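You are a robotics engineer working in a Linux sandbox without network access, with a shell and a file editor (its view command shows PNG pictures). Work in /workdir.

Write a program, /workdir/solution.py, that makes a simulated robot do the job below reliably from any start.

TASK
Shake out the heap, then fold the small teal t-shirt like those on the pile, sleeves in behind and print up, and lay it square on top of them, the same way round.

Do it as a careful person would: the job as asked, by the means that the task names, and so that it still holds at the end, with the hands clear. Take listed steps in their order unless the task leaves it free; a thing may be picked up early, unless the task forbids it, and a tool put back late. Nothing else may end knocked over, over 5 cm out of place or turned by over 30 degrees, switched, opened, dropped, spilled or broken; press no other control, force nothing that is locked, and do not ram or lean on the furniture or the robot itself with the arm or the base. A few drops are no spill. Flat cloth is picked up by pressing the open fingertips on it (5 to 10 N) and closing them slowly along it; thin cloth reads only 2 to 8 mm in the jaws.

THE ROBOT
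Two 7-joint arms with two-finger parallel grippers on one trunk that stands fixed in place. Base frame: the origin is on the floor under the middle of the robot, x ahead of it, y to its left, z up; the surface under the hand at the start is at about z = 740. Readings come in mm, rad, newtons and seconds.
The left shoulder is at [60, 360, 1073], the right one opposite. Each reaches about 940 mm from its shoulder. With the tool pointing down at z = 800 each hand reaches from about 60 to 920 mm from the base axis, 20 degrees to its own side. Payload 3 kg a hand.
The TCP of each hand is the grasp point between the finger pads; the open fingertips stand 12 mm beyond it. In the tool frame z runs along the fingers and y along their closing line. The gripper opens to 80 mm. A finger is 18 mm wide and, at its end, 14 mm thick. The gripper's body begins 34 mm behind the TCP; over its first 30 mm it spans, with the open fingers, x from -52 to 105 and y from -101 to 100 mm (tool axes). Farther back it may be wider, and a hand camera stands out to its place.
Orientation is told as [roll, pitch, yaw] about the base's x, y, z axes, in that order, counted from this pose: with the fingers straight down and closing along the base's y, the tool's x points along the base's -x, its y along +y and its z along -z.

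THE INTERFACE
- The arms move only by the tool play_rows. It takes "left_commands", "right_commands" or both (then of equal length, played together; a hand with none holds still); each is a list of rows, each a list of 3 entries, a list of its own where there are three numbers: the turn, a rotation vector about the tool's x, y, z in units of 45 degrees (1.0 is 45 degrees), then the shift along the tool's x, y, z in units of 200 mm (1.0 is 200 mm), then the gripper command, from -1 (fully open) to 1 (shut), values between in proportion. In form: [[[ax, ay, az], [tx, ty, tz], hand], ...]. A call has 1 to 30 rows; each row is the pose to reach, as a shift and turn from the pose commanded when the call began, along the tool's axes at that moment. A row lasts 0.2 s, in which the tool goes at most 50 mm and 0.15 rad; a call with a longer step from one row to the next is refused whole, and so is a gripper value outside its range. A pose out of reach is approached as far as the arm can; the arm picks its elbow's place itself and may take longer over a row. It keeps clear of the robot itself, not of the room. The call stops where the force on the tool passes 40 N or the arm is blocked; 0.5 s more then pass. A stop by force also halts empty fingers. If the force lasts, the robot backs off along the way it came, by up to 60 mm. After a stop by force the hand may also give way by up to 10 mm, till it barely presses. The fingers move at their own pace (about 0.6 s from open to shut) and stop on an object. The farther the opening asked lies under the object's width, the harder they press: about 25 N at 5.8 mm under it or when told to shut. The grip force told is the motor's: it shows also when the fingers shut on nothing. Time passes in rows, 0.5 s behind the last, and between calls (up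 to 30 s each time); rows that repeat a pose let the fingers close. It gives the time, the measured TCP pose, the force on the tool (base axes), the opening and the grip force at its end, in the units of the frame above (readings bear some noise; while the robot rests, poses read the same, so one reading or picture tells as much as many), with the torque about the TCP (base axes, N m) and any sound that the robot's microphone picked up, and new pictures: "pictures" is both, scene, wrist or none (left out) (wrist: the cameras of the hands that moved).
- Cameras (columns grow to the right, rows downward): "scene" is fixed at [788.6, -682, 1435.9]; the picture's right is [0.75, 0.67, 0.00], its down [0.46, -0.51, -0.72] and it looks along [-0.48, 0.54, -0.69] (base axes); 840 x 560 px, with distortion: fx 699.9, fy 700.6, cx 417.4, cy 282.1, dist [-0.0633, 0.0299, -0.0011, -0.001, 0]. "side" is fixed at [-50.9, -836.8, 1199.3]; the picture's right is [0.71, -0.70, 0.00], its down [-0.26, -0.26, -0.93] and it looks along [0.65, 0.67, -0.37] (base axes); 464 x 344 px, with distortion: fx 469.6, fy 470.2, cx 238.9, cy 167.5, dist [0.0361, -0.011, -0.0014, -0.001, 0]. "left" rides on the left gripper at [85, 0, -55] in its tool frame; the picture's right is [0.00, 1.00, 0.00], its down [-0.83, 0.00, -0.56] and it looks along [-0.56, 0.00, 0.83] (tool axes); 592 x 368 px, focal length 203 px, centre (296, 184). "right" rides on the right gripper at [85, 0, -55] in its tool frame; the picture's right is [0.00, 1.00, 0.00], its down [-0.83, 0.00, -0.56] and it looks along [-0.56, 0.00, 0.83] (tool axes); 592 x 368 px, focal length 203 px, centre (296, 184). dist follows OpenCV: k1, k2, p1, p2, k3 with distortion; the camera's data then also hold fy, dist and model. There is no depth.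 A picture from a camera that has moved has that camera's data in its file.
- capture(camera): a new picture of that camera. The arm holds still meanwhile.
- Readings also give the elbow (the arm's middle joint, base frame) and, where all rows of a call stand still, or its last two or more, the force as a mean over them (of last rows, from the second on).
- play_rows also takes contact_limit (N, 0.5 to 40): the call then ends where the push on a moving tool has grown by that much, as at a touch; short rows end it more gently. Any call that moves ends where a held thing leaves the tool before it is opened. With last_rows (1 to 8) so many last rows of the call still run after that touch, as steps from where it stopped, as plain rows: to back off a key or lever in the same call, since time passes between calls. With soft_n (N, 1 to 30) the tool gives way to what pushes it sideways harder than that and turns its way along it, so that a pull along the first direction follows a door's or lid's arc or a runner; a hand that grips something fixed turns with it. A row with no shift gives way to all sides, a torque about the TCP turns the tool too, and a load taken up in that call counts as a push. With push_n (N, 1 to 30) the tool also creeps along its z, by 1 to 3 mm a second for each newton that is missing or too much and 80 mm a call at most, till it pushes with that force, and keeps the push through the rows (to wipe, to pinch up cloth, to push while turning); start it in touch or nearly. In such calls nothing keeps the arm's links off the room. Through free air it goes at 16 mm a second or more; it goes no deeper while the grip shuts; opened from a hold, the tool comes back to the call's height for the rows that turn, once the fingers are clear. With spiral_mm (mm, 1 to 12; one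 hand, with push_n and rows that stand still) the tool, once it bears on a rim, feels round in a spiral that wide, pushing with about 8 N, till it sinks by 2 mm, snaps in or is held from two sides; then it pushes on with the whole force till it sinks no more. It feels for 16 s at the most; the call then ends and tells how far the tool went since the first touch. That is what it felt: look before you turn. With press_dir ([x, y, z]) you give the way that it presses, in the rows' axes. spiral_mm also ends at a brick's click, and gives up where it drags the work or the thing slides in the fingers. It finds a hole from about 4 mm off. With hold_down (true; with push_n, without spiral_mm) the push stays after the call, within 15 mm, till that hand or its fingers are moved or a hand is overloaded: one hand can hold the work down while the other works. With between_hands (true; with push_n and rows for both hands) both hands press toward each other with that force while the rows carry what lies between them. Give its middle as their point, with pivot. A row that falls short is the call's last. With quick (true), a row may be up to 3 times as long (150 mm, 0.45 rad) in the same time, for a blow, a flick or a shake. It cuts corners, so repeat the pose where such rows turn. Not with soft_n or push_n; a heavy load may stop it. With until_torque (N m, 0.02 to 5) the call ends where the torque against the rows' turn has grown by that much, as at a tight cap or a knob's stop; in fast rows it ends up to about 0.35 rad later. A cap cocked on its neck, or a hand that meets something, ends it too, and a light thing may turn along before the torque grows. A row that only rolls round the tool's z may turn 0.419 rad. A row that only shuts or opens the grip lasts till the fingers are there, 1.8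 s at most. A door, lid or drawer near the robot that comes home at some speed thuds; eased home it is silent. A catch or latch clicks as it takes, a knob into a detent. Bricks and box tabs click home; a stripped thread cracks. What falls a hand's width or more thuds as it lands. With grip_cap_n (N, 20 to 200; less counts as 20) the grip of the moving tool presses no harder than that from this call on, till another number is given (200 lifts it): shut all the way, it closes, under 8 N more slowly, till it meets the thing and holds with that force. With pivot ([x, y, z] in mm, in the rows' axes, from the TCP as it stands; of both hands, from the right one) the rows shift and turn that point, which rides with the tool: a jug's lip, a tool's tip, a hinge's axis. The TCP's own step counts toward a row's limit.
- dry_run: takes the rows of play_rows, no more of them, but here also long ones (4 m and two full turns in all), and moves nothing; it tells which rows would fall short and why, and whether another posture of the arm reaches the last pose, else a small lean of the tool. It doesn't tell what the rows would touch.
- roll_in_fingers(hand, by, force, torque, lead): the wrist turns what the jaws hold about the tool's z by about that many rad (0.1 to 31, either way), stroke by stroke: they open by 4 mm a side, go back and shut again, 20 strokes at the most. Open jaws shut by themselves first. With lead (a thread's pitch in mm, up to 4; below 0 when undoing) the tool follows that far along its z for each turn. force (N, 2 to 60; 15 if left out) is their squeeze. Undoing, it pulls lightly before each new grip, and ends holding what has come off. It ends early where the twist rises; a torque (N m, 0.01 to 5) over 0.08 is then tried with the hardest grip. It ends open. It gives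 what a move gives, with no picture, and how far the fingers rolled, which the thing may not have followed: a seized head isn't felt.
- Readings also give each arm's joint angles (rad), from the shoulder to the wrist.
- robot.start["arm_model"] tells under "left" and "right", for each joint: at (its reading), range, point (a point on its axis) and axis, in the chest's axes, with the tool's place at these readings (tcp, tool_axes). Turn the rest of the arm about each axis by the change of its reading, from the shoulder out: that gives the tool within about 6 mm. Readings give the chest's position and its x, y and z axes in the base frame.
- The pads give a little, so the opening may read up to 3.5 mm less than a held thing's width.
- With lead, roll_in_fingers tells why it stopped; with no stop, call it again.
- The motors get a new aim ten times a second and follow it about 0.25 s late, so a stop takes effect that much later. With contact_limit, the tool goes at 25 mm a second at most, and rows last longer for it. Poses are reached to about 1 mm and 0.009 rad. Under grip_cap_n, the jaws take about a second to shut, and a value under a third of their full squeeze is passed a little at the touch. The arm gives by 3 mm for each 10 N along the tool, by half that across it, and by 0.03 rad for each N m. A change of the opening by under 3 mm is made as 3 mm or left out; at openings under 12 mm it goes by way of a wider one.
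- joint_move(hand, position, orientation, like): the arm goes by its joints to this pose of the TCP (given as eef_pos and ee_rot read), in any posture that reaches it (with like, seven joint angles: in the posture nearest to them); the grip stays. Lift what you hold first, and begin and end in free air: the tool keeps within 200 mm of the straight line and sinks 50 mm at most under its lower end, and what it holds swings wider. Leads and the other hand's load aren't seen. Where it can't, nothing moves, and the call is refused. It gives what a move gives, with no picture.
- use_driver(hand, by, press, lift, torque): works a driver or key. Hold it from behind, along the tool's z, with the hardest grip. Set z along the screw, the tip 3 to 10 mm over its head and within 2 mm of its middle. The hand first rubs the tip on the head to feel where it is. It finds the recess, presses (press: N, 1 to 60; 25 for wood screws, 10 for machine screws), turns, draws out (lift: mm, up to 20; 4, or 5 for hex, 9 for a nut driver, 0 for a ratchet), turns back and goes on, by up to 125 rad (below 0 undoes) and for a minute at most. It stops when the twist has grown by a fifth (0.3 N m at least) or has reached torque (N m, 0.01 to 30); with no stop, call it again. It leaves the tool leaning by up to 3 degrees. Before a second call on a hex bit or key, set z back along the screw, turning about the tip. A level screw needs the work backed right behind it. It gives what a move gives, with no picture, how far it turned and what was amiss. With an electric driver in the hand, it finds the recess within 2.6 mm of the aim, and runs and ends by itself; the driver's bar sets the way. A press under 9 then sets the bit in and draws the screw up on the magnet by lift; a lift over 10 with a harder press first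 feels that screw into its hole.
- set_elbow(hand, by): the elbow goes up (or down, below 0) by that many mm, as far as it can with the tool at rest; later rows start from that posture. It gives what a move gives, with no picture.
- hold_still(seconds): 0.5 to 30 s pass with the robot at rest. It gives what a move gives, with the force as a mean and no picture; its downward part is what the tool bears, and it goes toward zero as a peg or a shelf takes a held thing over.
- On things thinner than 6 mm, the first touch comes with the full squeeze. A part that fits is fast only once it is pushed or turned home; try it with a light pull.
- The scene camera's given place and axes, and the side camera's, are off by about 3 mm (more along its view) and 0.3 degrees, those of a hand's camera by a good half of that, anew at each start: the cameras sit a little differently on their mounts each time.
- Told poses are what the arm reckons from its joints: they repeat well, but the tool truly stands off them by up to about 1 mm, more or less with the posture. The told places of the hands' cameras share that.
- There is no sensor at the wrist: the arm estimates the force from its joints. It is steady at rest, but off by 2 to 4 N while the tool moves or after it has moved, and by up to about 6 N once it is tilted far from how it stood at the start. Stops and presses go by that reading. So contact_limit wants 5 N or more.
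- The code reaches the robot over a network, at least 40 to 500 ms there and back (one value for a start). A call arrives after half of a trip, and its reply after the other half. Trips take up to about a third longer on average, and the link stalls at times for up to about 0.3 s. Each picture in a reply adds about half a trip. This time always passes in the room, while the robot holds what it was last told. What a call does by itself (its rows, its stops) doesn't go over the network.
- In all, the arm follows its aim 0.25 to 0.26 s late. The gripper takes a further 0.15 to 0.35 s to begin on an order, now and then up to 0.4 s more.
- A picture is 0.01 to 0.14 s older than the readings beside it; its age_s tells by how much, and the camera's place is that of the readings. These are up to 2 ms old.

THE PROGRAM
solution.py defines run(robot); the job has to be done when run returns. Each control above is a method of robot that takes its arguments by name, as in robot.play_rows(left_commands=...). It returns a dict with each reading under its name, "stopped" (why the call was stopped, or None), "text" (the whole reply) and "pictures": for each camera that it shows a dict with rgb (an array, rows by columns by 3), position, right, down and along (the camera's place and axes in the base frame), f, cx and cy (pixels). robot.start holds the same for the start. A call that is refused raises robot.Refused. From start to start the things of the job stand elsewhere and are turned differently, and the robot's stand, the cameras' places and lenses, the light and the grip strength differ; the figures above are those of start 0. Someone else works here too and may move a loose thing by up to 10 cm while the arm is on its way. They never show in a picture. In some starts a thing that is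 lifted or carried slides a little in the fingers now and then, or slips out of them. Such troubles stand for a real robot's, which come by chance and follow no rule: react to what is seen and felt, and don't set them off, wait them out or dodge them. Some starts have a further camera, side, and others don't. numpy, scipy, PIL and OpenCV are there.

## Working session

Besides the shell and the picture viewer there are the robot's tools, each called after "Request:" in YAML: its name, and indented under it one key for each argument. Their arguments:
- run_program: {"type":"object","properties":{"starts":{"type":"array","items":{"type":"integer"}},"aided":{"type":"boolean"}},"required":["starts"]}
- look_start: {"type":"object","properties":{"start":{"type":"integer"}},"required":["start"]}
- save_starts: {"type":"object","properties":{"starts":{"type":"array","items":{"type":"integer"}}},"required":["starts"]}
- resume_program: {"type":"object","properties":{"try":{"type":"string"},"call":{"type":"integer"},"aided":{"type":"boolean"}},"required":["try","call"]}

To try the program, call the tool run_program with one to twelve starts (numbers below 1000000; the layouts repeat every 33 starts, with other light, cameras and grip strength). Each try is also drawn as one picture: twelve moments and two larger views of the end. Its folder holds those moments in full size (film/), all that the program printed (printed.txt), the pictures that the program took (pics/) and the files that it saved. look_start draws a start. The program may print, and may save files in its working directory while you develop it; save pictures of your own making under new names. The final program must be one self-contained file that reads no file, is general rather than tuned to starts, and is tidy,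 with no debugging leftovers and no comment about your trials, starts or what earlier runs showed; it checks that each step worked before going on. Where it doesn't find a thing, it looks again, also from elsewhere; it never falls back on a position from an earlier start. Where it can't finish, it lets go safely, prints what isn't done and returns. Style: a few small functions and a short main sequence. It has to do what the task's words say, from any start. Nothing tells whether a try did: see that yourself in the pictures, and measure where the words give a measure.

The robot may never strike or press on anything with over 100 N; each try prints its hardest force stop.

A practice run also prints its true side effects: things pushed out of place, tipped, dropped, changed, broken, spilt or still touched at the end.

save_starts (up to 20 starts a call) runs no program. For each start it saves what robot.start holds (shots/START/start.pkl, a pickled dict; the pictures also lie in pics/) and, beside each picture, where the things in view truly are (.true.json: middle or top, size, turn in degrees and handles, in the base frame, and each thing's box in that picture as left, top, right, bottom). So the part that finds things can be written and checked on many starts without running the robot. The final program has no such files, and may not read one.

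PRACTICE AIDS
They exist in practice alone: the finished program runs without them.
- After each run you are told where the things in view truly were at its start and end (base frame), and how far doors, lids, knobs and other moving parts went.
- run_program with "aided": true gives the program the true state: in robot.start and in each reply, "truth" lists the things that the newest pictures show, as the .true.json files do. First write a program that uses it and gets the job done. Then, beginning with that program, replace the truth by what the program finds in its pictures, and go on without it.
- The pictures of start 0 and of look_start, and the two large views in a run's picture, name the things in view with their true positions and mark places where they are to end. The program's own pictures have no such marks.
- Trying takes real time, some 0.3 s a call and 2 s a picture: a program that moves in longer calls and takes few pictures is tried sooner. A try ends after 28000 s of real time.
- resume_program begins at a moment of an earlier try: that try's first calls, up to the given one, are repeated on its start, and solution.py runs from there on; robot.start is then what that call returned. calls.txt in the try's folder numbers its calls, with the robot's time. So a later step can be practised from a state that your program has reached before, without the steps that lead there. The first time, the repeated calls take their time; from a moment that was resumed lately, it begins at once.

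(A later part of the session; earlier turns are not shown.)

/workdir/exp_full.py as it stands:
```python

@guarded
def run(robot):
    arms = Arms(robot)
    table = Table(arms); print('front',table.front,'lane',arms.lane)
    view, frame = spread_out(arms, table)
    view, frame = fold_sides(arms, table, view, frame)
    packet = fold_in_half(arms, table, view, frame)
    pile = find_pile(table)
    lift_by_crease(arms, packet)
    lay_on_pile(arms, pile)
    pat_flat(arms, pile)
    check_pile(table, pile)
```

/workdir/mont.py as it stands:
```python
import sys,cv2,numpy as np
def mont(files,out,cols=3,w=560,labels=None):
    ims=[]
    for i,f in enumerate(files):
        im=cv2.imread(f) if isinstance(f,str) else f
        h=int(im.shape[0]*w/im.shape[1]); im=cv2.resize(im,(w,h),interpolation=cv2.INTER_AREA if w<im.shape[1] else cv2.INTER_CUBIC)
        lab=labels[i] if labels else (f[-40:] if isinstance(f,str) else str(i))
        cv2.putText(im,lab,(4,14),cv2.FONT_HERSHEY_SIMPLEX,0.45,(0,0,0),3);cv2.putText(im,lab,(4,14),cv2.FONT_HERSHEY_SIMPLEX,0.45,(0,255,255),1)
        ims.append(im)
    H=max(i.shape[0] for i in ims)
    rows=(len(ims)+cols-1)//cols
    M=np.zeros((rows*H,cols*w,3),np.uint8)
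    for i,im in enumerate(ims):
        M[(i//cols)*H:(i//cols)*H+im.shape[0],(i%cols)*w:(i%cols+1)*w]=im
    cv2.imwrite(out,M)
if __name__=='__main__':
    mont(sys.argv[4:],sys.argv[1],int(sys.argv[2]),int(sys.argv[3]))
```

```bash
cd /workdir && cat mk.sh && wc -l src/*.py exp_full.py && cat src/a_base.py
```

```text
cat src/a_base.py src/b_spread.py $(ls src/c_*.py 2>/dev/null) src/dbg.py exp.py > solution.py; python -c "import ast;ast.parse(open('solution.py').read())"; date
  286 src/a_base.py
  325 src/b_spread.py
   80 src/c_fold.py
   59 src/c_lay.py
   39 src/dbg.py
   13 exp_full.py
  802 total
"""Shake out a t-shirt, fold it and lay it on the pile. Lengths are in mm, angles in rad."""
from collections import namedtuple

import cv2
import numpy as np
from scipy.spatial import cKDTree
from scipy.spatial.transform import Rotation

HANDS = ("left", "right")
SIDE = {"left": 1, "right": -1}
OTHER = {"left": "right", "right": "left"}
SHOULDER = {"left": np.array([60.0, 360.0]), "right": np.array([60.0, -360.0])}
SHOULDER_Z = 1073.0
TABLE = 740.0
PILE_TOP = TABLE + 45
OPEN = 80.0
FINGERS_DOWN = np.diag([-1.0, 1.0, -1.0])

MAP_ORIGIN = np.array([100.0, -1150.0])
MAP_SIZE = (1050, 1750)
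FINGER_IN_VIEW = np.array([[166, 232], [226, 232], [226, 300], [185, 368], [50, 368]])

# Half the flat shirt as (up from the hem, out from the middle).
HEM_CORNER, ARMPIT, CUFF, SLEEVE_TIP, SHOULDER_SEAM, COLLAR_TIP, NAPE = HALF_SHIRT = np.array(
    [[0, 144], [232, 147], [222, 183], [287, 230], [348, 118], [382, 49], [360, 0]], float)
# Half a folded shirt as (up from its centre, out from the middle).
HALF_FOLDED = np.array([[-95, 78], [-85, 87], [68, 87], [96, 48], [86, 0]], float)
FOLD_LINE = 88.0

Aim = namedtuple("Aim", "at axes gap", defaults=(None, None, None))
View = namedtuple("View", "outline picture")


class Setback(Exception):
    """A step did not come out as it should."""


# ---------------------------------------------------------------- geometry

def unit(angle):
    return np.array([np.cos(angle), np.sin(angle)])


def heading(vector):
    return np.arctan2(vector[1], vector[0])


def wrapped(angle):
    return (angle + np.pi) % (2 * np.pi) - np.pi


def at_height(xy, z):
    return np.array([xy[0], xy[1], z], float)


def tool_axes(roll=0.0, pitch=0.0, yaw=0.0):
    return Rotation.from_euler("xyz", [roll, pitch, yaw]).as_matrix() @ FINGERS_DOWN


def tool_angles(axes):
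    return Rotation.from_matrix(axes @ FINGERS_DOWN).as_euler("xyz")


def turn_between(axes, other):
    return Rotation.from_matrix(axes.T @ other).as_rotvec()


def partway(axes, other, share):
    return axes @ Rotation.from_rotvec(turn_between(axes, other) * share).as_matrix()


def within_reach(hand, at, axes):
    """The axes, leaned no more than it takes for the wrist to be neither too near nor too far."""
    out = at - at_height(SHOULDER[hand], SHOULDER_Z)
    hinge = np.array([out[1], -out[0], 0]) / np.linalg.norm(out[:2])
    options = []
    for lean in np.linspace(-0.6, 0.6, 61):
        leaned = Rotation.from_rotvec(hinge * lean).as_matrix() @ axes
        flange = out - 207 * leaned[:, 2]
        along = flange @ leaned[:, 2]
        wrist = np.hypot(along, np.linalg.norm(flange - along * leaned[:, 2]) - 88)
        options.append((max(wrist - 702, 212 - wrist, 0) + abs(lean), lean, leaned))
    return min(options)[2]


def reach_to(hand, xy):
    return np.linalg.norm(xy[:2] - SHOULDER[hand])


def with_room(hand, at):
    """The point, moved ahead if it lies so near the shoulder that the arm cannot fold up enough."""
    return at + [max(340 - reach_to(hand, at), 0), 0, 0]


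def tip_drop(axes, gap):
    """How far the lowest fingertip lies under the TCP."""
    return np.abs(axes[2]) @ [7, gap / 2 + 7, 12]


# ---------------------------------------------------------------- the arms

class Arms:
    """Both arms, driven by aims in the base frame."""

    def __init__(self, robot):
        self.robot, self.reply, self.aim = robot, robot.start, {}
        self.lane = 0.0  # the y of the middle of the place where the shirt is worked on
        for hand in HANDS:
            gap = self.grip(hand)
            self.adopt(hand, min(gap, OPEN) if gap > 15 else 0.0)

    def adopt(self, hand, gap):
        """Take the measured pose as the one that the next rows start from."""
        self.aim[hand] = Aim(np.array(self.reply[hand + "_eef_pos"], float),
                             tool_axes(*self.reply[hand + "_ee_rot"]), gap)

    def grip(self, hand):
        return self.reply[hand + "_gripper_width"]

    def rows(self, stages, step):
        """Cut the way through the stages into rows, each a dict of aims."""
        now = {hand: self.aim[hand] for hand in HANDS if any(hand in stage for stage in stages)}
        rows = []
        for stage in stages:
            goal = {hand: Aim(*(old if new is None else new for old, new in zip(aim, stage.get(hand, Aim()))))
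                    for hand, aim in now.items()}
            for hand in stage:
                goal[hand] = goal[hand]._replace(axes=within_reach(hand, goal[hand].at, goal[hand].axes))
            count = int(np.ceil(max(max(np.linalg.norm(goal[hand].at - aim.at) / step,
                                        np.linalg.norm(turn_between(aim.axes, goal[hand].axes)) / 0.14, 1)
                                    for hand, aim in now.items())))
            rows += [{hand: Aim(aim.at + (goal[hand].at - aim.at) * share,
                                partway(aim.axes, goal[hand].axes, share), goal[hand].gap)
                      for hand, aim in now.items()} for share in np.arange(1, count + 1) / count]
            now = goal
        return rows

    def command(self, hand, aim):
        start = self.aim[hand]
        return [(turn_between(start.axes, aim.axes) / (np.pi / 4)).tolist(),
                (start.axes.T @ (aim.at - start.at) / 200).tolist(), float(1 - aim.gap / 40)]

    def move(self, *stages, step=45.0, **options):
        """Go through the stages, each a dict from hand to Aim; an empty one waits for a row."""
        rows = self.rows(stages, step)
        feeling = "push_n" in options or "contact_limit" in options
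        for first in range(0, len(rows), 30):
            part = rows[first:first + 30]
            commands = {hand + "_commands": [self.command(hand, row[hand]) for row in part] for hand in part[0]}
            self.reply = self.robot.play_rows(**commands, **options)
            stopped = self.reply["stopped"]
            miss = max(np.linalg.norm(aim.at - self.reply[hand + "_eef_pos"]) for hand, aim in part[-1].items())
            self.aim.update(part[-1])
            if stopped or feeling or miss > 12:
                for hand, aim in part[-1].items():
                    self.adopt(hand, aim.gap)
            if miss > 30 and not feeling:
                raise Setback(stopped or "a hand did not get where it should")
            if stopped:
                return

    def travel(self, hand, at, axes):
        """Move through free air, arriving with the elbow up."""
        if self.aim[hand].at[2] < TABLE + 95:
            self.move({hand: Aim(with_room(hand, at_height(self.aim[hand].at, TABLE + 120)))})
        out = at[:2] - SHOULDER[hand]
        bend, angles = (np.linalg.norm(out) - 480) / 330, tool_angles(within_reach(hand, at, axes))
        twist = wrapped(SIDE[hand] * (angles[2] - heading(out)) + np.pi / 4) - np.pi / 4
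        like = [-SIDE[hand] * heading(out), bend, 0, 2.3 - bend, 0, 1, twist]
        try:
            self.reply = self.robot.joint_move(hand=hand, position=[float(v) for v in at],
                                               orientation=angles.tolist(), like=[float(v) for v in like])
        except self.robot.Refused as refusal:
            raise Setback(f"the {hand} hand cannot go where it should: {refusal}")
        self.adopt(hand, self.aim[hand].gap)
        if self.reply["stopped"]:
            raise Setback(self.reply["stopped"])

    def approach(self, aims, z=820.0):
        """Bring both hands over their aims, each from its own side."""
        for hand in sorted(aims, key=lambda hand: -self.aim[hand].at[2]):
            x, y = aims[hand].at[:2]
            wide = SIDE[hand] * max(SIDE[hand] * (y - self.lane), 210) + self.lane
            self.travel(hand, with_room(hand, np.array([x, wide, z + 60])), aims[hand].axes)
        self.move({hand: Aim(at_height(aim.at, z), aim.axes) for hand, aim in aims.items()})

    def park(self, hand):
        spot = np.array([400.0, self.lane + SIDE[hand] * 430.0, 1030.0])
        if np.linalg.norm(self.aim[hand].at - spot) > 20:
            self.travel(hand, spot, tool_axes())

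    def picture(self, hand):
        if self.aim[hand].gap < OPEN:
            self.move({hand: Aim(gap=OPEN)})
        return self.robot.capture(camera=hand)["pictures"][hand]

    def look_down(self, hand, xy, z=1090.0):
        """A picture with the spot xy under the camera, or as nearly so as the arm reaches."""
        out = np.asarray(xy) + [60, 0] - SHOULDER[hand]
        short = out * max(0, 1 - 690 / np.linalg.norm(out))
        self.travel(hand, at_height(SHOULDER[hand] + out - short, z), tool_axes(pitch=0.35 - np.arctan(short[0] / 380)))
        return self.picture(hand)


# ---------------------------------------------------------------- seeing

def from_above(picture, image, z):
    """An image of the camera drawn onto the level plane at z: x by columns, y by rows, 1 mm a pixel."""
    lens = np.array([[picture["f"], 0, picture["cx"]], [0, picture["f"], picture["cy"]], [0, 0, 1]])
    axes = np.array([picture["right"], picture["down"], picture["along"]])
    plane = np.column_stack([[1, 0, 0], [0, 1, 0], at_height(MAP_ORIGIN, z) - picture["position"]])
    return cv2.warpPerspective(image, lens @ axes @ plane, MAP_SIZE, flags=cv2.INTER_LINEAR | cv2.WARP_INVERSE_MAP)


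def colour_lead(picture, strong, weak):
    """By what share one colour channel leads another, pixel by pixel."""
    rgb = cv2.GaussianBlur(picture["rgb"].astype(np.float32), (0, 0), 0.7)
    return (rgb[..., strong] - rgb[..., weak]) / (rgb[..., strong] + rgb[..., weak] + 20)


def clear_view(picture):
    """The part of a hand's picture that its open fingers leave free."""
    free = np.zeros(picture["rgb"].shape[:2], np.uint8)
    free[2:345, 2:-2] = 1
    mirrored = FINGER_IN_VIEW * [-1, 1] + [free.shape[1], 0]
    return cv2.fillPoly(free, [FINGER_IN_VIEW, mirrored], 0)


def contours(mask, least_area=3000):
    found, _ = cv2.findContours(mask.astype(np.uint8), cv2.RETR_EXTERNAL, cv2.CHAIN_APPROX_NONE)
    return [contour for contour in found if cv2.contourArea(contour) > least_area]


def cloth_map(pictures, z=TABLE + 4):
    """Where teal things are at height z, less whatever any of the pictures shows to be bare."""
    cloth, bare = np.zeros(MAP_SIZE[::-1], bool), np.zeros(MAP_SIZE[::-1], bool)
    for picture in pictures:
        seen = from_above(picture, clear_view(picture), z) > 0
        lead = from_above(picture, colour_lead(picture, 1, 0), z) * seen
        teal = cv2.morphologyEx((lead > 0.07).astype(np.uint8), cv2.MORPH_CLOSE, disc(4))
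        solid = [contour for contour in contours(teal, 300) if cloth_colour(lead, contour)]
        teal = cv2.drawContours(np.zeros_like(teal), solid, -1, 1, cv2.FILLED) > 0
        cloth |= teal
        bare |= seen & ~teal
    return cv2.morphologyEx((cloth & ~bare).astype(np.uint8), cv2.MORPH_OPEN, disc(1))


def disc(radius):
    return cv2.getStructuringElement(cv2.MORPH_ELLIPSE, (2 * radius + 1, 2 * radius + 1))


def outlines(mask):
    return [contour[:, 0] + MAP_ORIGIN for contour in contours(mask)]


def filled(outline):
    return cv2.fillPoly(np.zeros(MAP_SIZE[::-1], np.uint8), [np.int32(outline - MAP_ORIGIN)], 1)


def cloth_colour(lead, contour):
    x, y, width, height = cv2.boundingRect(contour)
    return np.mean(lead[y:y + height, x:x + width] > 0.15) > 0.1


def table_front(picture):
    """The x of the table's near edge: where the picture turns most sharply to the yellow of wood."""
    x, y = np.int32(picture["position"][:2] - MAP_ORIGIN)
    first = max(x - 190, 0)
    rgb = picture["rgb"].astype(np.float32)
    yellow = from_above(picture, rgb[..., 1] - 0.8 * rgb[..., 2], TABLE)[y - 100:y + 100, first:x + 400]
    rise = np.convolve(np.percentile(yellow, 60, axis=0), [1] * 12 + [-1] * 12, "valid")
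    return MAP_ORIGIN[0] + first + 12 + np.argmax(rise)


def middle_of(outline):
    moments = cv2.moments(outline.astype(np.float32))
    return np.array([moments["m10"], moments["m01"]]) / moments["m00"]


def area_of(outline):
    return cv2.contourArea(outline.astype(np.float32))


def squareness(outline):
    """The share that an outline fills of the smallest rectangle round it."""
    return area_of(outline) / np.prod(cv2.minAreaRect(outline.astype(np.float32))[1])
```

```bash
cd /workdir && cat src/b_spread.py
```

```text
def print_in(view, z):
    """The spots of the yellow print that show inside an outline."""
    yellow = from_above(view.picture, colour_lead(view.picture, 0, 2), z) > 0.1
    return np.argwhere(yellow & (cv2.erode(filled(view.outline), disc(4)) > 0))[:, ::-1] + MAP_ORIGIN


# ---------------------------------------------------------------- the shirt's shape

class Frame:
    """A place on the table with an up direction (towards the collar) and a left one."""

    def __init__(self, origin, angle):
        self.origin, self.angle = np.asarray(origin, float), angle
        self.up, self.left = unit(angle), unit(angle + np.pi / 2)

    def place(self, points):
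        return self.origin + np.asarray(points) @ [self.up, self.left]

    def local(self, points):
        return (np.asarray(points) - self.origin) @ np.transpose([self.up, self.left])


def edge_of(half):
    """Points about 5 mm apart all round a shape of which the left half is given."""
    corners = np.vstack([half, half[-2::-1] * [1, -1], half[:1]])
    return np.vstack([np.linspace(a, b, int(np.linalg.norm(b - a) / 5), endpoint=False)
                      for a, b in zip(corners, corners[1:])])


def settle(model, outline, frame):
    """Shift and turn the frame till the model's points lie on the outline; gives it and their distances."""
    tree = cKDTree(outline)
    for scale in np.geomspace(20, 4, 24):
        distance, index = tree.query(frame.place(model))
        weight = 1 / (1 + (distance / scale) ** 2) ** 2
        own, seen = (np.average(points, 0, weight) for points in (model, outline[index]))
        spread = ((model - own) * weight[:, None]).T @ (outline[index] - seen)
        angle = np.arctan2(spread[0, 1] - spread[1, 0], spread[0, 0] + spread[1, 1])
        frame = Frame(seen - Frame([0, 0], angle).place(own), angle)
    return frame, tree.query(frame.place(model))[0]


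def fit_shirt(outline):
    """The frame at the middle of the hem that fits best, and the shares of the body's and the top's edge that do."""
    edge, fits = edge_of(HALF_SHIRT), []
    for angle in (-0.4, 0, 0.4):
        frame = Frame(middle_of(outline), angle)
        hem = np.percentile(frame.local(outline)[:, 0], 8)
        fits.append(settle(edge, outline, Frame(frame.place([hem, 0]), angle)))
    frame, distance = max(fits, key=lambda fit: np.sum(fit[1] < 7))
    body, top = edge[:, 0] < 200, edge[:, 0] > 310
    return frame, np.mean(distance[body] < 12), np.mean(distance[top] < 18)


def fit_strip(outline, frame):
    """The frame at the near end of a strip, midway between its long edges; its half width and its length."""
    own = frame.local(outline)
    ups = np.linspace(own[:, 0].min() + 25, own[:, 0].max() - 45, 12)
    sides = np.array([np.percentile(own[np.abs(own[:, 0] - up) < 5, 1], [0, 100]) for up in ups])
    slope, offset = np.polyfit(ups, sides.mean(1), 1)
    frame = Frame(frame.place([0, offset]), frame.angle + np.arctan(slope))
    own = frame.local(cv2.convexHull(outline.astype(np.float32))[:, 0])
    near = np.mean([own[np.argmin(own @ [1, slant]), 0] for slant in (-0.25, 0.25)])
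    return Frame(frame.place([near, 0]), frame.angle), np.median(np.ptp(sides, axis=1)) / 2, own[:, 0].max() - near


def corner_of(outline, frame, near, way, radius=80):
    """The point of the outline that sticks out farthest that way, of those near a point of the frame."""
    own = frame.local(outline)
    own = own[np.linalg.norm(own - near, axis=1) < radius]
    if not len(own):
        raise Setback("a corner of the shirt is not where it should be")
    return own[np.argmax(own @ way)]


def reach_out(outline, frame, side, up):
    """How far out the outline reaches on that side, at that distance up from the hem."""
    own = frame.local(outline)
    return (side * own[np.abs(own[:, 0] - up) < 9, 1]).max(initial=0)


def far_ends(outline):
    """Spots just inside the two tips of an outline that lie farthest apart from left to right."""
    hull = cv2.convexHull(outline.astype(np.float32))[:, 0]
    between = hull[:, None] - hull[None]
    score = np.linalg.norm(between, axis=2) + 0.15 * between[..., 1]
    inside = np.argwhere(filled(outline))[:, ::-1] + MAP_ORIGIN
    tips = hull[list(np.unravel_index(np.argmax(score), score.shape))]
    return {hand: inside[np.linalg.norm(inside - tip, axis=1) < 34].mean(0) for hand, tip in zip(HANDS, tips)}


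# ---------------------------------------------------------------- finding things

class Table:
    """What is known of the table: its near edge, the pile, and where the shirt was last seen."""

    def __init__(self, arms):
        self.arms = arms
        arms.park("right")
        self.front = table_front(arms.look_down("left", [370, 130]))
        self.hem = self.front + np.interp(self.front, [230, 280, 350, 520], [50, 35, 35, 15])
        arms.park("left")
        spot, pictures = np.array([self.front + 200, -380.0]), []
        for shift in ([0, 0], [0, 130], [-110, 0], [110, 0], [0, 260]):
            pictures.append(arms.look_down("right", spot + shift))
            cores = outlines(cv2.morphologyEx(cloth_map(pictures[-2:], TABLE + 30), cv2.MORPH_OPEN, disc(35)))
            if len(pictures) > 1 and len(cores) == 2:
                heap, self.pile = sorted(cores, key=lambda core: area_of(core) * squareness(core))
                self.shirt_at = middle_of(heap)
                arms.lane = min(max(0.0, self.pile[:, 1].max() + 325), self.pile[:, 1].max() + 540)
                return
            if cores:
                spot = np.mean([middle_of(core) for core in cores], 0)
        raise Setback("the heap and the pile were not found")

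    def shirt_in(self, pictures):
        """The outline of the loose shirt, or None."""
        pile = cv2.dilate(filled(cv2.boxPoints(cv2.minAreaRect(self.pile.astype(np.float32)))), disc(25))
        found = outlines(cv2.morphologyEx(cloth_map(pictures) & (1 - pile), cv2.MORPH_OPEN, disc(2)))
        found = [outline for outline in found if area_of(outline) > 12000]
        if not found:
            return None
        outline = min(found, key=lambda outline: np.linalg.norm(middle_of(outline) - self.shirt_at))
        self.shirt_at = middle_of(outline)
        return outline

    def look_at_shirt(self, hand="left"):
        for hand in (hand, OTHER[hand], hand):
            self.arms.park(OTHER[hand])
            spot = self.shirt_at.copy()
            picture = self.arms.look_down(hand, spot)
            outline = self.shirt_in([picture])
            if outline is not None and np.linalg.norm(self.shirt_at - spot) < 110:
                return View(outline, picture)
        raise Setback("the shirt was not found")

    def look_at_pile(self, z):
        """The pile from straight above, its outline taken at the height z."""
        self.arms.park("left")
        spot = middle_of(self.pile)
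        for _ in range(3):
            picture = self.arms.look_down("right", spot, 1020)
            found = [outline for outline in outlines(cloth_map([picture], z)) if area_of(outline) > 20000]
            if not found:
                spot = spot + [-60, 60]
                continue
            outline = min(found, key=lambda outline: np.linalg.norm(middle_of(outline) - spot))
            if np.linalg.norm(middle_of(outline) - spot) < 45:
                return View(outline, picture)
            spot = middle_of(outline)
        raise Setback("the pile was not found")


# ---------------------------------------------------------------- taking hold and letting go

def abreast(hand, across=np.pi / 2, lean=0.0, tip=0.0):
    """Axes for two hands side by side along the heading across: cameras and lean outward, fingers tipped ahead."""
    return tool_axes(roll=SIDE[hand] * tip, pitch=-lean, yaw=across - np.pi * (hand == "left"))


def come_down(arms, holds):
    """Lower open fingers; the height in each hand's Aim is that of its lowest fingertip."""
    lowest = {}
    for hand, (at, axes, gap) in holds.items():
        axes = within_reach(hand, at + [0, 0, 12], axes)
        lowest[hand] = Aim(at + [0, 0, tip_drop(axes, gap)], axes, gap)
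    arms.move(*({hand: aim._replace(at=aim.at + [0, 0, height]) for hand, aim in lowest.items()}
                for height in (45, 18, 7, 3, 0, 0)))


def take_hold(arms, holds, press=None, thickest=12.0):
    """Pinch the cloth, pressing on it if asked; a hand that gets none, or too much, tries again."""
    for _ in range(3):
        come_down(arms, holds)
        close = {hand: Aim(gap=0.0) for hand in holds}
        if press:
            arms.move({hand: Aim() for hand in holds}, {}, {}, close, {}, push_n=press)
        else:
            arms.move(close, {})
        print("grip", *[arms.grip(hand) for hand in holds], end="; ")
        holds = {hand: aim._replace(at=aim.at + [0, 0, 1.5], gap=aim.gap - 6) if holding(arms, hand) else
                 aim._replace(at=aim.at - [0, 0, 2], gap=aim.gap + 6)
                 for hand, aim in holds.items() if not holding(arms, hand) or arms.grip(hand) > thickest}
        if not holds:
            return
        arms.move({hand: Aim(gap=aim.gap) for hand, aim in holds.items()}, {}, rise(arms, holds, 45))
    raise Setback("the fingers do not get a good hold of the cloth")


def holding(arms, hand):
    return arms.aim[hand].gap == 0 and arms.grip(hand) > 0.7


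def check_hold(arms, hands):
    for hand in hands:
        if not holding(arms, hand):
            raise Setback(f"the cloth slipped out of the {hand} hand")


def rise(arms, hands, height):
    return {hand: Aim(arms.aim[hand].at + [0, 0, height]) for hand in hands}


def swing_over(arms, goals, arch):
    """Carry what the hands hold to their goals in an arch whose height is that share of its length."""
    starts = dict(arms.aim)
    ways = {hand: goal.at - starts[hand].at for hand, goal in goals.items()}
    count = int(max(map(np.linalg.norm, ways.values())) / 40) + 4
    stages = [{hand: Aim(starts[hand].at + ways[hand] * (1 - np.cos(angle)) / 2
                         + [0, 0, arch * np.linalg.norm(ways[hand]) * np.sin(angle)],
                         partway(starts[hand].axes, goal.axes, angle / np.pi))
               for hand, goal in goals.items()} for angle in np.linspace(0, np.pi, count + 1)[1:]]
    arms.move(*stages, {})
    check_hold(arms, goals)


def let_go(arms, onward):
    """Open the fingers while they go on the way they came, so that neither pushes the cloth back; then part."""
    starts = {hand: arms.aim[hand].at for hand in HANDS}
    arms.move(*({hand: Aim(at + at_height(onward * distance, up), gap=26.0) for hand, at in starts.items()}
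                for distance, up in ((4, 0), (12, 2), (16, 12), (16, 40))),
              {hand: Aim(with_room(hand, at + [0, SIDE[hand] * 110, 85])) for hand, at in starts.items()})


# ---------------------------------------------------------------- shaking out

def holds_at_ends(arms, table):
    """Bring the hands over the two far ends of the heap, making sure that it still lies there."""
    for _ in range(4):
        for hand in ("right", "left"):
            spot = table.shirt_at + [-20, SIDE[hand] * 190]
            arms.travel(hand, at_height(spot, 930), abreast(hand, lean=0.15))
        pictures = [arms.picture(hand) for hand in HANDS]
        outline = table.shirt_in(pictures)
        if outline is None:
            table.look_at_shirt("right")
            continue
        holds = {hand: Aim(at_height(end, TABLE + 6), abreast(hand, lean=0.1 + SIDE[hand] * 0.18), 28.0)
                 for hand, end in far_ends(outline).items()}
        arms.move({hand: Aim(at_height(aim.at, 850), aim.axes) for hand, aim in holds.items()}, {})
        again = table.shirt_in(pictures + [arms.picture(hand) for hand in HANDS])
        show(pictures[0], "heap", [outline], [aim.at for aim in holds.values()], r=150)
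        if again is not None and area_of(again) > 0.88 * area_of(outline):
            return holds
        arms.move(rise(arms, HANDS, 90))
    raise Setback("the heap does not lie still")


def pair(x, y, z, span, tip=0.0):
    """A stage with the hands side by side, span apart."""
    return {hand: Aim(np.array([x, y + SIDE[hand] * span / 2, z]), abreast(hand, tip=tip)) for hand in HANDS}


def span_of(arms):
    return np.linalg.norm(arms.aim["left"].at - arms.aim["right"].at)


def shake(arms):
    check_hold(arms, HANDS)
    arms.move(*(rise(arms, HANDS, height) for height in (0, 80, -20, 80, -20, 0)), step=140, quick=True)
    check_hold(arms, HANDS)


def shake_out(arms, table):
    """Lift the shirt by two ends, pull it taut, shake it and lay it out away from the robot."""
    take_hold(arms, holds_at_ends(arms, table), press=6, thickest=5.0)
    x, y = max(table.hem, 340), arms.lane
    # It is first drawn clear of the pile, which a sleeve may lie against.
    arms.move(*({hand: Aim(arms.aim[hand].at + [0, 85 + SIDE[hand] * wider, up]) for hand in HANDS}
                for wider, up in ((5, 10), (20, 160))), pair(x, y, 1110, max(span_of(arms), 270)), {})
    check_hold(arms, HANDS)
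    arms.move(pair(x, y, 1110, 430), contact_limit=7)
    span = span_of(arms) - 20 * bool(arms.reply["stopped"])
    print("span", round(span), [arms.grip(h) for h in HANDS])
    arms.move(pair(x, y, 1110, span))
    shake(arms)
    end = min(table.front + 400, 900)
    arms.move(pair(end - 260, y, TABLE + 297, span), {}, pair(end, y, TABLE + 26, span), {}, step=40)
    let_go(arms, unit(0))
    table.shirt_at = np.array([end - 110, y])


def draw_out_by_hem(arms, table, view, frame):
    """Raise the shirt by the corners of its hem, so that its shoulders fall open, and draw it towards the robot."""
    holds = {}
    for hand in HANDS:
        mirror = np.array([1, SIDE[hand]])
        corner = corner_of(view.outline, frame, HEM_CORNER * mirror, [-1, 1] * mirror) + [6, -10] * mirror
        holds[hand] = Aim(at_height(frame.place(corner), TABLE + 0.5), abreast(hand, frame.angle + np.pi / 2, 0.1), 34.0)
    arms.approach(holds)
    take_hold(arms, holds)
    x, y, span = frame.origin[0], arms.lane, span_of(arms) + 10
    length = frame.local(view.outline)[:, 0].max()
    print("hem", round(x - table.hem), round(length), round(span))
    if x - table.hem > 70 and length < 320:
        # With room for a long pull, the shoulders and sleeves can stay on the table and unroll there.
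        arms.move(pair(x + 65, y, TABLE + 75, span), pair(x + length + 5, y, TABLE + length - 14, span), {}, {}, {}, step=35)
        check_hold(arms, HANDS)
        arms.move(pair(x + 65, y, TABLE + 95, span), pair(x - 15, y, TABLE + 30, span, 0.15), step=35)
    else:
        far = min(table.hem + 385, 915)
        arms.move(pair(x + 100, y, TABLE + 150, span), pair(table.hem + 220, y, TABLE + 425, span), {})
        shake(arms)
        arms.move(pair(far, y, TABLE + 410, span), {}, {}, pair(far, y, TABLE + 388, span), step=40)
    arms.move(pair(table.hem + 10, y, TABLE + 20, span, 0.25), {}, step=35)
    check_hold(arms, HANDS)
    let_go(arms, -unit(0))
    table.shirt_at = np.array([table.hem + 190, y])


def spread_out(arms, table):
    """Get the shirt to lie flat on its front with the collar away from the robot."""
    shake_out(arms, table)
    for _ in range(3):
        view = table.look_at_shirt()
        frame, body, top = fit_shirt(view.outline)
        show(view.picture, "lay", [view.outline, frame.place(edge_of(HALF_SHIRT))]); print("lay", round(body, 2), round(top, 2), frame.origin.round())
        if body > 0.65 and top > 0.8:
            return view, frame
        if body < 0.6:
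            break
        draw_out_by_hem(arms, table, view, frame)
    raise Setback("the shirt does not lie flat")
```

```bash
cd /workdir && cat src/c_fold.py src/c_lay.py src/dbg.py exp_full.py common.py sm.sh
```

```text
# ---------------------------------------------------------------- folding

def fold_side(arms, table, view, frame, own_hand):
    """Lay the sleeve and the hem's corner of one side over onto the back, together."""
    side, other = SIDE[own_hand], OTHER[own_hand]
    mirror = np.array([1, side])
    sleeve = np.array([283, side * (reach_out(view.outline, frame, side, 283) - 14)])
    corner = corner_of(view.outline, frame, HEM_CORNER * mirror, [-0.4, 0.9] * mirror) + [14, -8] * mirror
    far = other if reach_to(other, frame.place(sleeve)) < 790 else own_hand
    holds, goals = {}, {}
    for hand, start, height in ((far, sleeve, 32), (OTHER[far], corner, 24)):
        end = frame.place([start[0], side * np.interp(abs(start[1]), [120, 135, 168, 216], [62, 51, 40, -16])])
        short = max(0.0, reach_to(hand, end) - 855)
        end += short * unit(heading(SHOULDER[hand] - end))
        # A hand at long reach leans, and needs its camera on the rising side; one under the other arm ducks.
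        flip = Rotation.from_rotvec([0, 0, np.pi * (reach_to(hand, end) > 810)]).as_matrix()
        duck = float(hand == other != far)
        before, after = (tool_axes(side * roll, -0.35 * duck, frame.angle) @ flip for roll in (-0.06, 0.3 + 0.15 * duck))
        holds[hand] = Aim(at_height(frame.place(start), TABLE + 0.5), before, 34.0)
        goals[hand] = Aim(at_height(end, TABLE + height + min(short, 12)), after)
    print("side", own_hand, far, np.round(sleeve), np.round(corner))
    arms.approach(holds)
    take_hold(arms, holds)
    swing_over(arms, goals, 0.38)
    let_go(arms, -side * frame.left)
    return table.look_at_shirt(OTHER[far])


def fold_sides(arms, table, view, frame):
    edge = edge_of(HALF_SHIRT)
    for hand in HANDS:
        view = fold_side(arms, table, view, frame, hand)
        edge = edge[SIDE[hand] * edge[:, 1] < FOLD_LINE - 12]
        frame = settle(edge, view.outline, frame)[0]
        widths = [reach_out(view.outline, frame, SIDE[hand], up) for up in range(20, 340, 50)]
        show(view.picture, "side", [view.outline, frame.place(edge_of(HALF_SHIRT))]); print("   widths", np.int32(widths))
        if np.abs(np.array(widths) - FOLD_LINE).max() > 20:
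            raise Setback(f"the {hand} side is not folded straight")
    return view, frame


def press_side_folds(arms, strip, half_width):
    """Set the long creases by pressing the open fingertips on them."""
    spots = [{hand: Aim(at_height(strip.place([up, SIDE[hand] * max(half_width - 11, 74)]), TABLE + height),
                        abreast(hand, strip.angle + np.pi / 2, lean=0.25), 34.0) for hand in HANDS}
             for up, height in ((325, 20), (235, 20), (145, 18), (55, 18))]
    spots = [spot for spot in spots if all(reach_to(hand, aim.at) < 820 for hand, aim in spot.items())]
    arms.approach(spots[0], 840)
    arms.move(*({hand: aim._replace(at=aim.at + [0, 0, height]) for hand, aim in spot.items()}
                for spot in spots for height in (40, 16, 6, 2, 0, 40)))


def fold_in_half(arms, table, view, frame):
    """Lay the hem over onto the collar; gives the frame at the middle of the new crease."""
    strip, half_width, length = fit_strip(view.outline, frame)
    print("strip", round(half_width), round(length))
    press_side_folds(arms, strip, half_width)
    across, holds = strip.angle + np.pi / 2, {}
    for hand in HANDS:
        corner = corner_of(view.outline, strip, [0, SIDE[hand] * half_width], [-1, SIDE[hand]], 50)
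        holds[hand] = Aim(at_height(strip.place(corner + [6, -SIDE[hand] * 8]), TABLE + 1), abreast(hand, across, 0.25, 0.06), 36.0)
    take_hold(arms, holds)
    back = np.clip(strip.place([length, 0])[0] - 790, 0, 140)
    if back > 10:
        arms.move(*({hand: Aim(arms.aim[hand].at + at_height(-strip.up * distance, 14)) for hand in HANDS}
                    for distance in (0, back)), {}, step=25)
        strip = Frame(strip.place([-back, 0]), strip.angle)
    span = span_of(arms) + 6
    swing_over(arms, {hand: Aim(at_height(strip.place([length + 5, SIDE[hand] * span / 2]), TABLE + 36),
                                abreast(hand, across, 0.25, -0.4)) for hand in HANDS}, 0.32)
    let_go(arms, strip.up)
    table.shirt_at = strip.place([285, 0])
    view = table.look_at_shirt()
    packet, half_width, length = fit_strip(view.outline, strip)
    show(view.picture, "packet", [view.outline], [packet.origin], r=150); print("packet", round(half_width), round(length), round(squareness(view.outline), 2))
    if abs(half_width - FOLD_LINE) > 16 or abs(length - 198) > 26:
        raise Setback("the shirt is not folded to the pile's size")
    return packet


# ---------------------------------------------------------------- onto the pile

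def find_pile(table):
    """The frame at the centre of the pile; its print lies towards the end away from the collar."""
    view = table.look_at_pile(PILE_TOP - 8)
    middle, spots = middle_of(view.outline), print_in(view, PILE_TOP)
    if len(spots) < 300:
        raise Setback("the print on the pile does not show")
    table.pile = view.outline
    pile = settle(edge_of(HALF_FOLDED), view.outline, Frame(middle, heading(middle - spots.mean(0))))[0]
    show(view.picture, "pile", [view.outline, pile.place(edge_of(HALF_FOLDED))], [spots.mean(0)], r=150, z=PILE_TOP - 8)
    print("pile", pile.origin.round(), round(np.degrees(pile.angle) - 90), len(spots), pile.local(spots.mean(0)).round())
    return pile


def lift_by_crease(arms, packet):
    """Pinch a ridge in the middle of the crease, which keeps the hanging shirt stiff, and lift it."""
    spot, axes = packet.place([22, 0]), tool_axes(yaw=packet.angle + np.pi / 2)
    arms.travel("right", at_height(spot, 880), axes)
    take_hold(arms, {"right": Aim(at_height(spot, TABLE + 7), axes, 66.0)}, press=10)
    arms.move(*({"right": Aim(at_height(packet.place([along, 0]), TABLE + up))}
                for along, up in ((30, 60), (50, 105), (82, 140), (115, 262))), {})
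    check_hold(arms, ["right"])


def lay_on_pile(arms, pile):
    """Turn the hanging shirt round and draw it down over the pile, from the collar's end to the near one."""
    end = np.interp(arms.grip("right"), [5, 6.5], [-62, -48])
    start = pile.place([end + 167, 0])
    yaw = max(pile.angle - np.pi / 2, heading(start - SHOULDER["right"]) - 2.04)
    now = arms.aim["right"]
    halfway = Aim(at_height((now.at[:2] + start) / 2, PILE_TOP + 220), tool_axes(yaw=(tool_angles(now.axes)[2] + yaw) / 2))
    arms.move({"right": halfway}, {"right": Aim(at_height(start, PILE_TOP + 205), tool_axes(yaw=yaw))}, {}, {})
    check_hold(arms, ["right"])
    arms.move(*({"right": Aim(at_height(start - pile.up * 167 * np.sin(angle), PILE_TOP + 27 + 130 * np.cos(angle)),
                              tool_axes(roll=0.5 * np.sin(angle), yaw=yaw))}
                for angle in np.linspace(0, np.pi / 2, 7)), {}, step=25)
    now = arms.aim["right"]
    arms.move({"right": Aim(now.at + [0, 0, 3], gap=30.0)}, {}, {}, {}, {}, {},
              *({"right": Aim(now.at - now.axes[:, 2] * distance)} for distance in (25, 90)), step=25)


def pat_flat(arms, pile):
    """Pat the shirt down all over with the open fingertips."""
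    axes = tool_axes(yaw=pile.angle)
    arms.travel("right", at_height(pile.place([-72, 40]), PILE_TOP + 110), axes)
    for spot in pile.place([[-72, 40], [-72, -40], [-25, -40], [-25, 40], [22, 40], [22, -40], [64, -38], [64, 38]]):
        arms.move(rise(arms, ["right"], max(PILE_TOP + 70 - arms.aim["right"].at[2], 0)),
                  {"right": Aim(at_height(spot, PILE_TOP + 70), axes, 40.0)}, {"right": Aim(at_height(spot, PILE_TOP + 41))})
        arms.move({"right": Aim(at_height(spot, PILE_TOP + 5))}, contact_limit=10)


def check_pile(table, pile):
    view = table.look_at_pile(PILE_TOP + 10)
    own, spots = pile.local(view.outline), print_in(view, PILE_TOP + 25)
    show(view.picture, "end", [view.outline, pile.place(edge_of(HALF_FOLDED))], r=150, z=PILE_TOP + 10)
    print("end", own.min(0).round(), own.max(0).round(), len(spots), pile.local(spots.mean(0)).round())


# ---- dev only
import pickle, traceback
class Spy:
    def __init__(s,r): s.r=r; s.start=r.start; s.Refused=r.Refused; s.n=0; s.t=0
    def __getattr__(s,k):
        f=getattr(s.r,k)
        def g(**a):
            o=f(**a); s.n+=1; s.t=o.get('t',s.t)
            if o.get('stopped') and 'as was asked' not in o['stopped']: print('  [%d] STOP'%s.n,o['stopped'][:110])
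            for kk,v in o.items():
                if 'reach' in kk or 'short' in kk: print('  [%d]'%s.n,kk,str(v)[:200])
            if k=='capture' and o.get('truth'):
                t=o['truth']; t=t.get('things') if isinstance(t,dict) else t
                for x in t:
                    if x['name'].startswith('small') and (x['lies_open'],x['top_z'])!=s.__dict__.get('lo'): s.lo=(x['lies_open'],x['top_z']); print('[%d] z%d'%(s.n,x['top_z']),end=' ')
            return o
        return g
_k=[0]
def show(picture,tag,lines=(),pts=(),c=None,r=280,z=744):
    im=from_above(picture,np.clip(picture['rgb'][...,::-1]*1.25,0,255).astype(np.uint8),z)
    cols=[(0,0,255),(0,255,255),(255,0,255)]
    for i,l in enumerate(lines): cv2.polylines(im,[np.int32(np.round(l-MAP_ORIGIN))],True,cols[i%3],1)
    for p in pts: cv2.circle(im,tuple(int(v) for v in np.round(p[:2]-MAP_ORIGIN)),3,(0,128,255),-1)
    if c is None: c=middle_of(lines[0])
    x,y=(np.array(c)-MAP_ORIGIN).astype(int)
    im=cv2.copyMakeBorder(im,r,r,r,r,0)[y:y+2*r,x:x+2*r]
    _k[0]+=1; cv2.imwrite('d%02d_%s.jpg'%(_k[0],tag),np.ascontiguousarray(im.transpose(1,0,2)[::-1,::-1]))

import os
START=int(os.getcwd().split('start')[-1]) if 'start' in os.getcwd() else 0
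def guarded(f):
    def run(robot):
        robot=Spy(robot)
        try: f(robot)
        except Exception as e:
            tb=traceback.extract_tb(e.__traceback__); print('FAIL',repr(e)[:200],[t.name for t in tb][2:],'call',robot.n)
    return run

@guarded
def run(robot):
    arms = Arms(robot)
    table = Table(arms); print('front',table.front,'lane',arms.lane)
    view, frame = spread_out(arms, table)
    view, frame = fold_sides(arms, table, view, frame)
    packet = fold_in_half(arms, table, view, frame)
    pile = find_pile(table)
    lift_by_crease(arms, packet)
    lay_on_pile(arms, pile)
    pat_flat(arms, pile)
    check_pile(table, pile)

def edge_of(half):
    corners = np.vstack([half, half[-2::-1] * [1, -1], half[:1]])
    return np.vstack([np.linspace(a, b, max(1,int(np.linalg.norm(b - a) / 5)), endpoint=False)
                      for a, b in zip(corners, corners[1:])])
HALF_STRIP=np.array([[0,88],[362,88],[382,49],[360,0]],float)
HALF_PACKET=np.array([[-94,78],[-84,86],[68,86],[95,48],[85,0]],float)
class T0(Table):
    def __init__(s,arms,front,lane,pile,at):
        s.arms=arms; s.front=front; arms.lane=lane; s.hem=front+np.interp(front,[230,280,350,520],[50,35,35,15]); s.shirt_at=np.array(at,float)
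        s.pile=Frame(pile[:2],np.radians(pile[2]+90)).place(edge_of(HALF_PACKET))
def save(p,tag,gain=1.4):
    _k[0]+=1; cv2.imwrite('d%02d_%s.jpg'%(_k[0],tag),np.clip(p['rgb'][...,::-1]*gain,0,255).astype(np.uint8))
def snap(arms,cam,tag,box=None):
    p=dict(arms.robot.capture(camera=cam)['pictures'][cam])
    if box: p['rgb']=p['rgb'][box[1]:box[3],box[0]:box[2]]
    if cam=='left' and box: p['rgb']=p['rgb'][::-1,::-1]
    save(p,tag)
def variant(n):
    f='/tmp/variant'; k=int(open(f).read()) if os.path.exists(f) else 0
    open(f,'w').write(str(k+1)); return k%n
# summary montage of a run batch: sh sm.sh 021 cols width [glob]
python mont.py tmp/a.png ${2:-6} ${3:-320} $(ls runs/$1_*/${4:-d*}.jpg)
```

```bash
cd /workdir && ls runs | grep ^070; for s in 112 118 119 120 124 123 121 116; do echo == $s; ls runs/070_start$s/*.jpg | xargs -n1 basename | tr '\n' ' '; echo; cat runs/070_start$s/printed.txt | cut -c1-260; done; python mont.py tmp/a.png 6 320 $(for s in 112 118 119 120 124 123 121 116; do ls runs/070_start$s/d*lay.jpg; done)
```

```text
070_start112
070_start114
070_start115
070_start116
070_start117
070_start118
070_start119
070_start120
070_start121
070_start122
070_start123
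070_start124
== 112
d01_heap.jpg d02_lay.jpg d03_lay.jpg 
[4] z856 front 331.0 lane 107.0
grip 3.1 3.2; span 432 [3.1, 3.2]
[29] z767 lay 1.0 0.0 [497. 101.]
grip 6.2 3.6; hem 131 253 276
[42] z762 lay 0.54 1.0 [331. 107.]
FAIL Setback('the shirt does not lie flat') ['spread_out'] call 42
== 118
d01_heap.jpg d02_lay.jpg d03_lay.jpg d04_lay.jpg 
[3] z856 front 380.0 lane 14.0
[14] z855 grip 2.4 2.4; span 430 [2.4, 2.4]
[27] z767 lay 1.0 0.0 [549.   8.]
grip 4.0 4.0; hem 137 247 276
[40] z790 lay 1.0 0.0 [398.  25.]
grip 3.6 4.0; hem -14 294 285
[54] z773 lay 0.99 0.0 [404.  23.]
grip 3.6 3.2; hem -8 349 281
FAIL Setback('the shirt does not lie flat') ['spread_out'] call 64
== 119
d01_heap.jpg d02_lay.jpg d03_lay.jpg d04_lay.jpg 
[3] z856 front 382.0 lane 15.0
[14] z854 grip 2.0 2.2; span 428 [2.0, 2.2]
[27] z767 lay 0.96 0.0 [552.   9.]
grip 4.6 3.7; hem 139 259 287
[40] z766 lay 1.0 0.15 [403.  18.]
grip 3.7 3.5; hem -11 359 289
[54] z768 lay 1.0 0.15 [402.  17.]
grip 4.0 3.5; hem -11 360 287
FAIL Setback('the shirt does not lie flat') ['spread_out'] call 64
== 120
d01_heap.jpg d02_lay.jpg d03_lay.jpg d04_lay.jpg 
[3] z856 front 331.0 lane 78.0
[14] z855 grip 2.2 3.2; span 427 [2.2, 3.2]
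[27] z766 lay 0.99 0.0 [500.  74.]
grip 3.9 3.4; hem 134 247 285
[40] z777 lay 0.98 0.0 [356.  86.]
grip 4.2 3.6; hem -10 324 286
  [50] left hand out of reach, approached as far as the arm can row 7 (row 7: the arm can't take that pose from this posture; short by 18.0 mm and 0.0 rad)
[54] z773 lay 0.99 0.27 [354.  91.]
grip 4.2 3.6; hem -12 361 288
FAIL Setback('the shirt does not lie flat') ['spread_out'] call 64
== 124
d01_heap.jpg d02_lay.jpg d03_lay.jpg d04_lay.jpg 
[3] z856 front 430.0 lane 0.0
[14] z855 grip 1.9 2.7; span 430 [1.9, 2.7]
[27] z766 lay 0.99 0.0 [601.  -5.]
grip 5.7 3.0; hem 145 251 280
[40] z768 lay 1.0 0.07 [447.  12.]
grip 4.2 3.4; hem -8 355 280
[54] z773 lay 0.99 0.14 [447.  14.]
grip 4.2 3.8; hem -8 355 285
FAIL Setback('the shirt does not lie flat') ['spread_out'] call 64
== 123
d01_heap.jpg d02_lay.jpg d03_lay.jpg d04_side.jpg d05_side.jpg d06_packet.jpg d07_pile.jpg d08_end.jpg 
[3] z856 front 381.0 lane 38.0
[14] z856 [15] z856 grip 2.4 3.4; span 430 [2.4, 3.4]
[27] z770 lay 0.99 0.0 [545.  36.]
grip 3.7 3.9; hem 132 255 284
[40] z760 lay 0.68 1.0 [386.  44.]
side left left [283. 219.] [ 46. 143.]
grip 3.0 2.3; [51] z783    widths [73 74 76 78 79 79 79]
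side right right [ 283. -213.] [  34. -148.]
grip 6.6 2.4; [62] z774    widths [82 88 92 93 93 93 92]
strip 86 388
grip 5.0 4.6; [74] z777 packet 88 213 0.86
pile [ 597. -381.] -83 1553 [-56.   4.]
grip 11.6; [106] z818 end [-113.  -97.] [95. 83.] 155 [-73. -28.]
== 121
d01_heap.jpg d02_lay.jpg d03_lay.jpg d04_lay.jpg d05_side.jpg d06_side.jpg d07_packet.jpg d08_pile.jpg d09_end.jpg 
[4] z856 front 234.0 lane 69.0
[16] z854 grip 1.8 2.0; span 427 [1.8, 2.0]
[29] z766 lay 0.99 0.0 [401.  65.]
grip 3.9 2.2; hem 118 250 253
[42] z783 lay 1.0 0.0 [276.  72.]
grip 3.6 3.1; hem -7 313 261
[56] z772 lay 1.0 0.99 [272.  65.]
side left right [283. 178.] [ 21. 128.]
grip 3.6 5.5; [67] z780    widths [78 82 83 83 80 79 78]
side right left [ 283. -167.] [  16. -132.]
grip 3.6 2.7; [78] z781    widths [90 92 90 86 83 80 78]
strip 83 392
grip 2.8 4.2; [90] z784 packet 86 215 0.84
pile [ 510. -352.] -106 1808 [-57.   5.]
grip 8.5; [122] z824 end [ -91. -109.] [113.  83.] 1526 [-41.   7.]
== 116
d01_heap.jpg d02_lay.jpg d03_lay.jpg d04_side.jpg d05_side.jpg d06_packet.jpg d07_pile.jpg d08_end.jpg 
[3] z856 front 234.0 lane 0.0
[15] z855 grip 2.4 2.8; span 428 [2.4, 2.8]
[27] z765 lay 0.99 0.0 [401.  -4.]
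grip 3.1 3.1; hem 118 255 253
[40] z762 lay 0.99 1.0 [276.   5.]
side left right [283. 216.] [ 28. 129.]
grip 2.4 2.8; [51] z770    widths [75 80 82 83 82 81 80]
side right left [ 283. -217.] [  28. -137.]
grip 2.8 2.4; [62] z771    widths [91 90 90 89 88 88 87]
strip 85 389
grip 2.8 3.1; [74] z776 packet 89 208 0.89
pile [ 498. -429.] -85 1682 [-56.   3.]
grip 8.8; [106] z816 end [-103.  -93.] [102.  89.] 1601 [-63.  10.]
```

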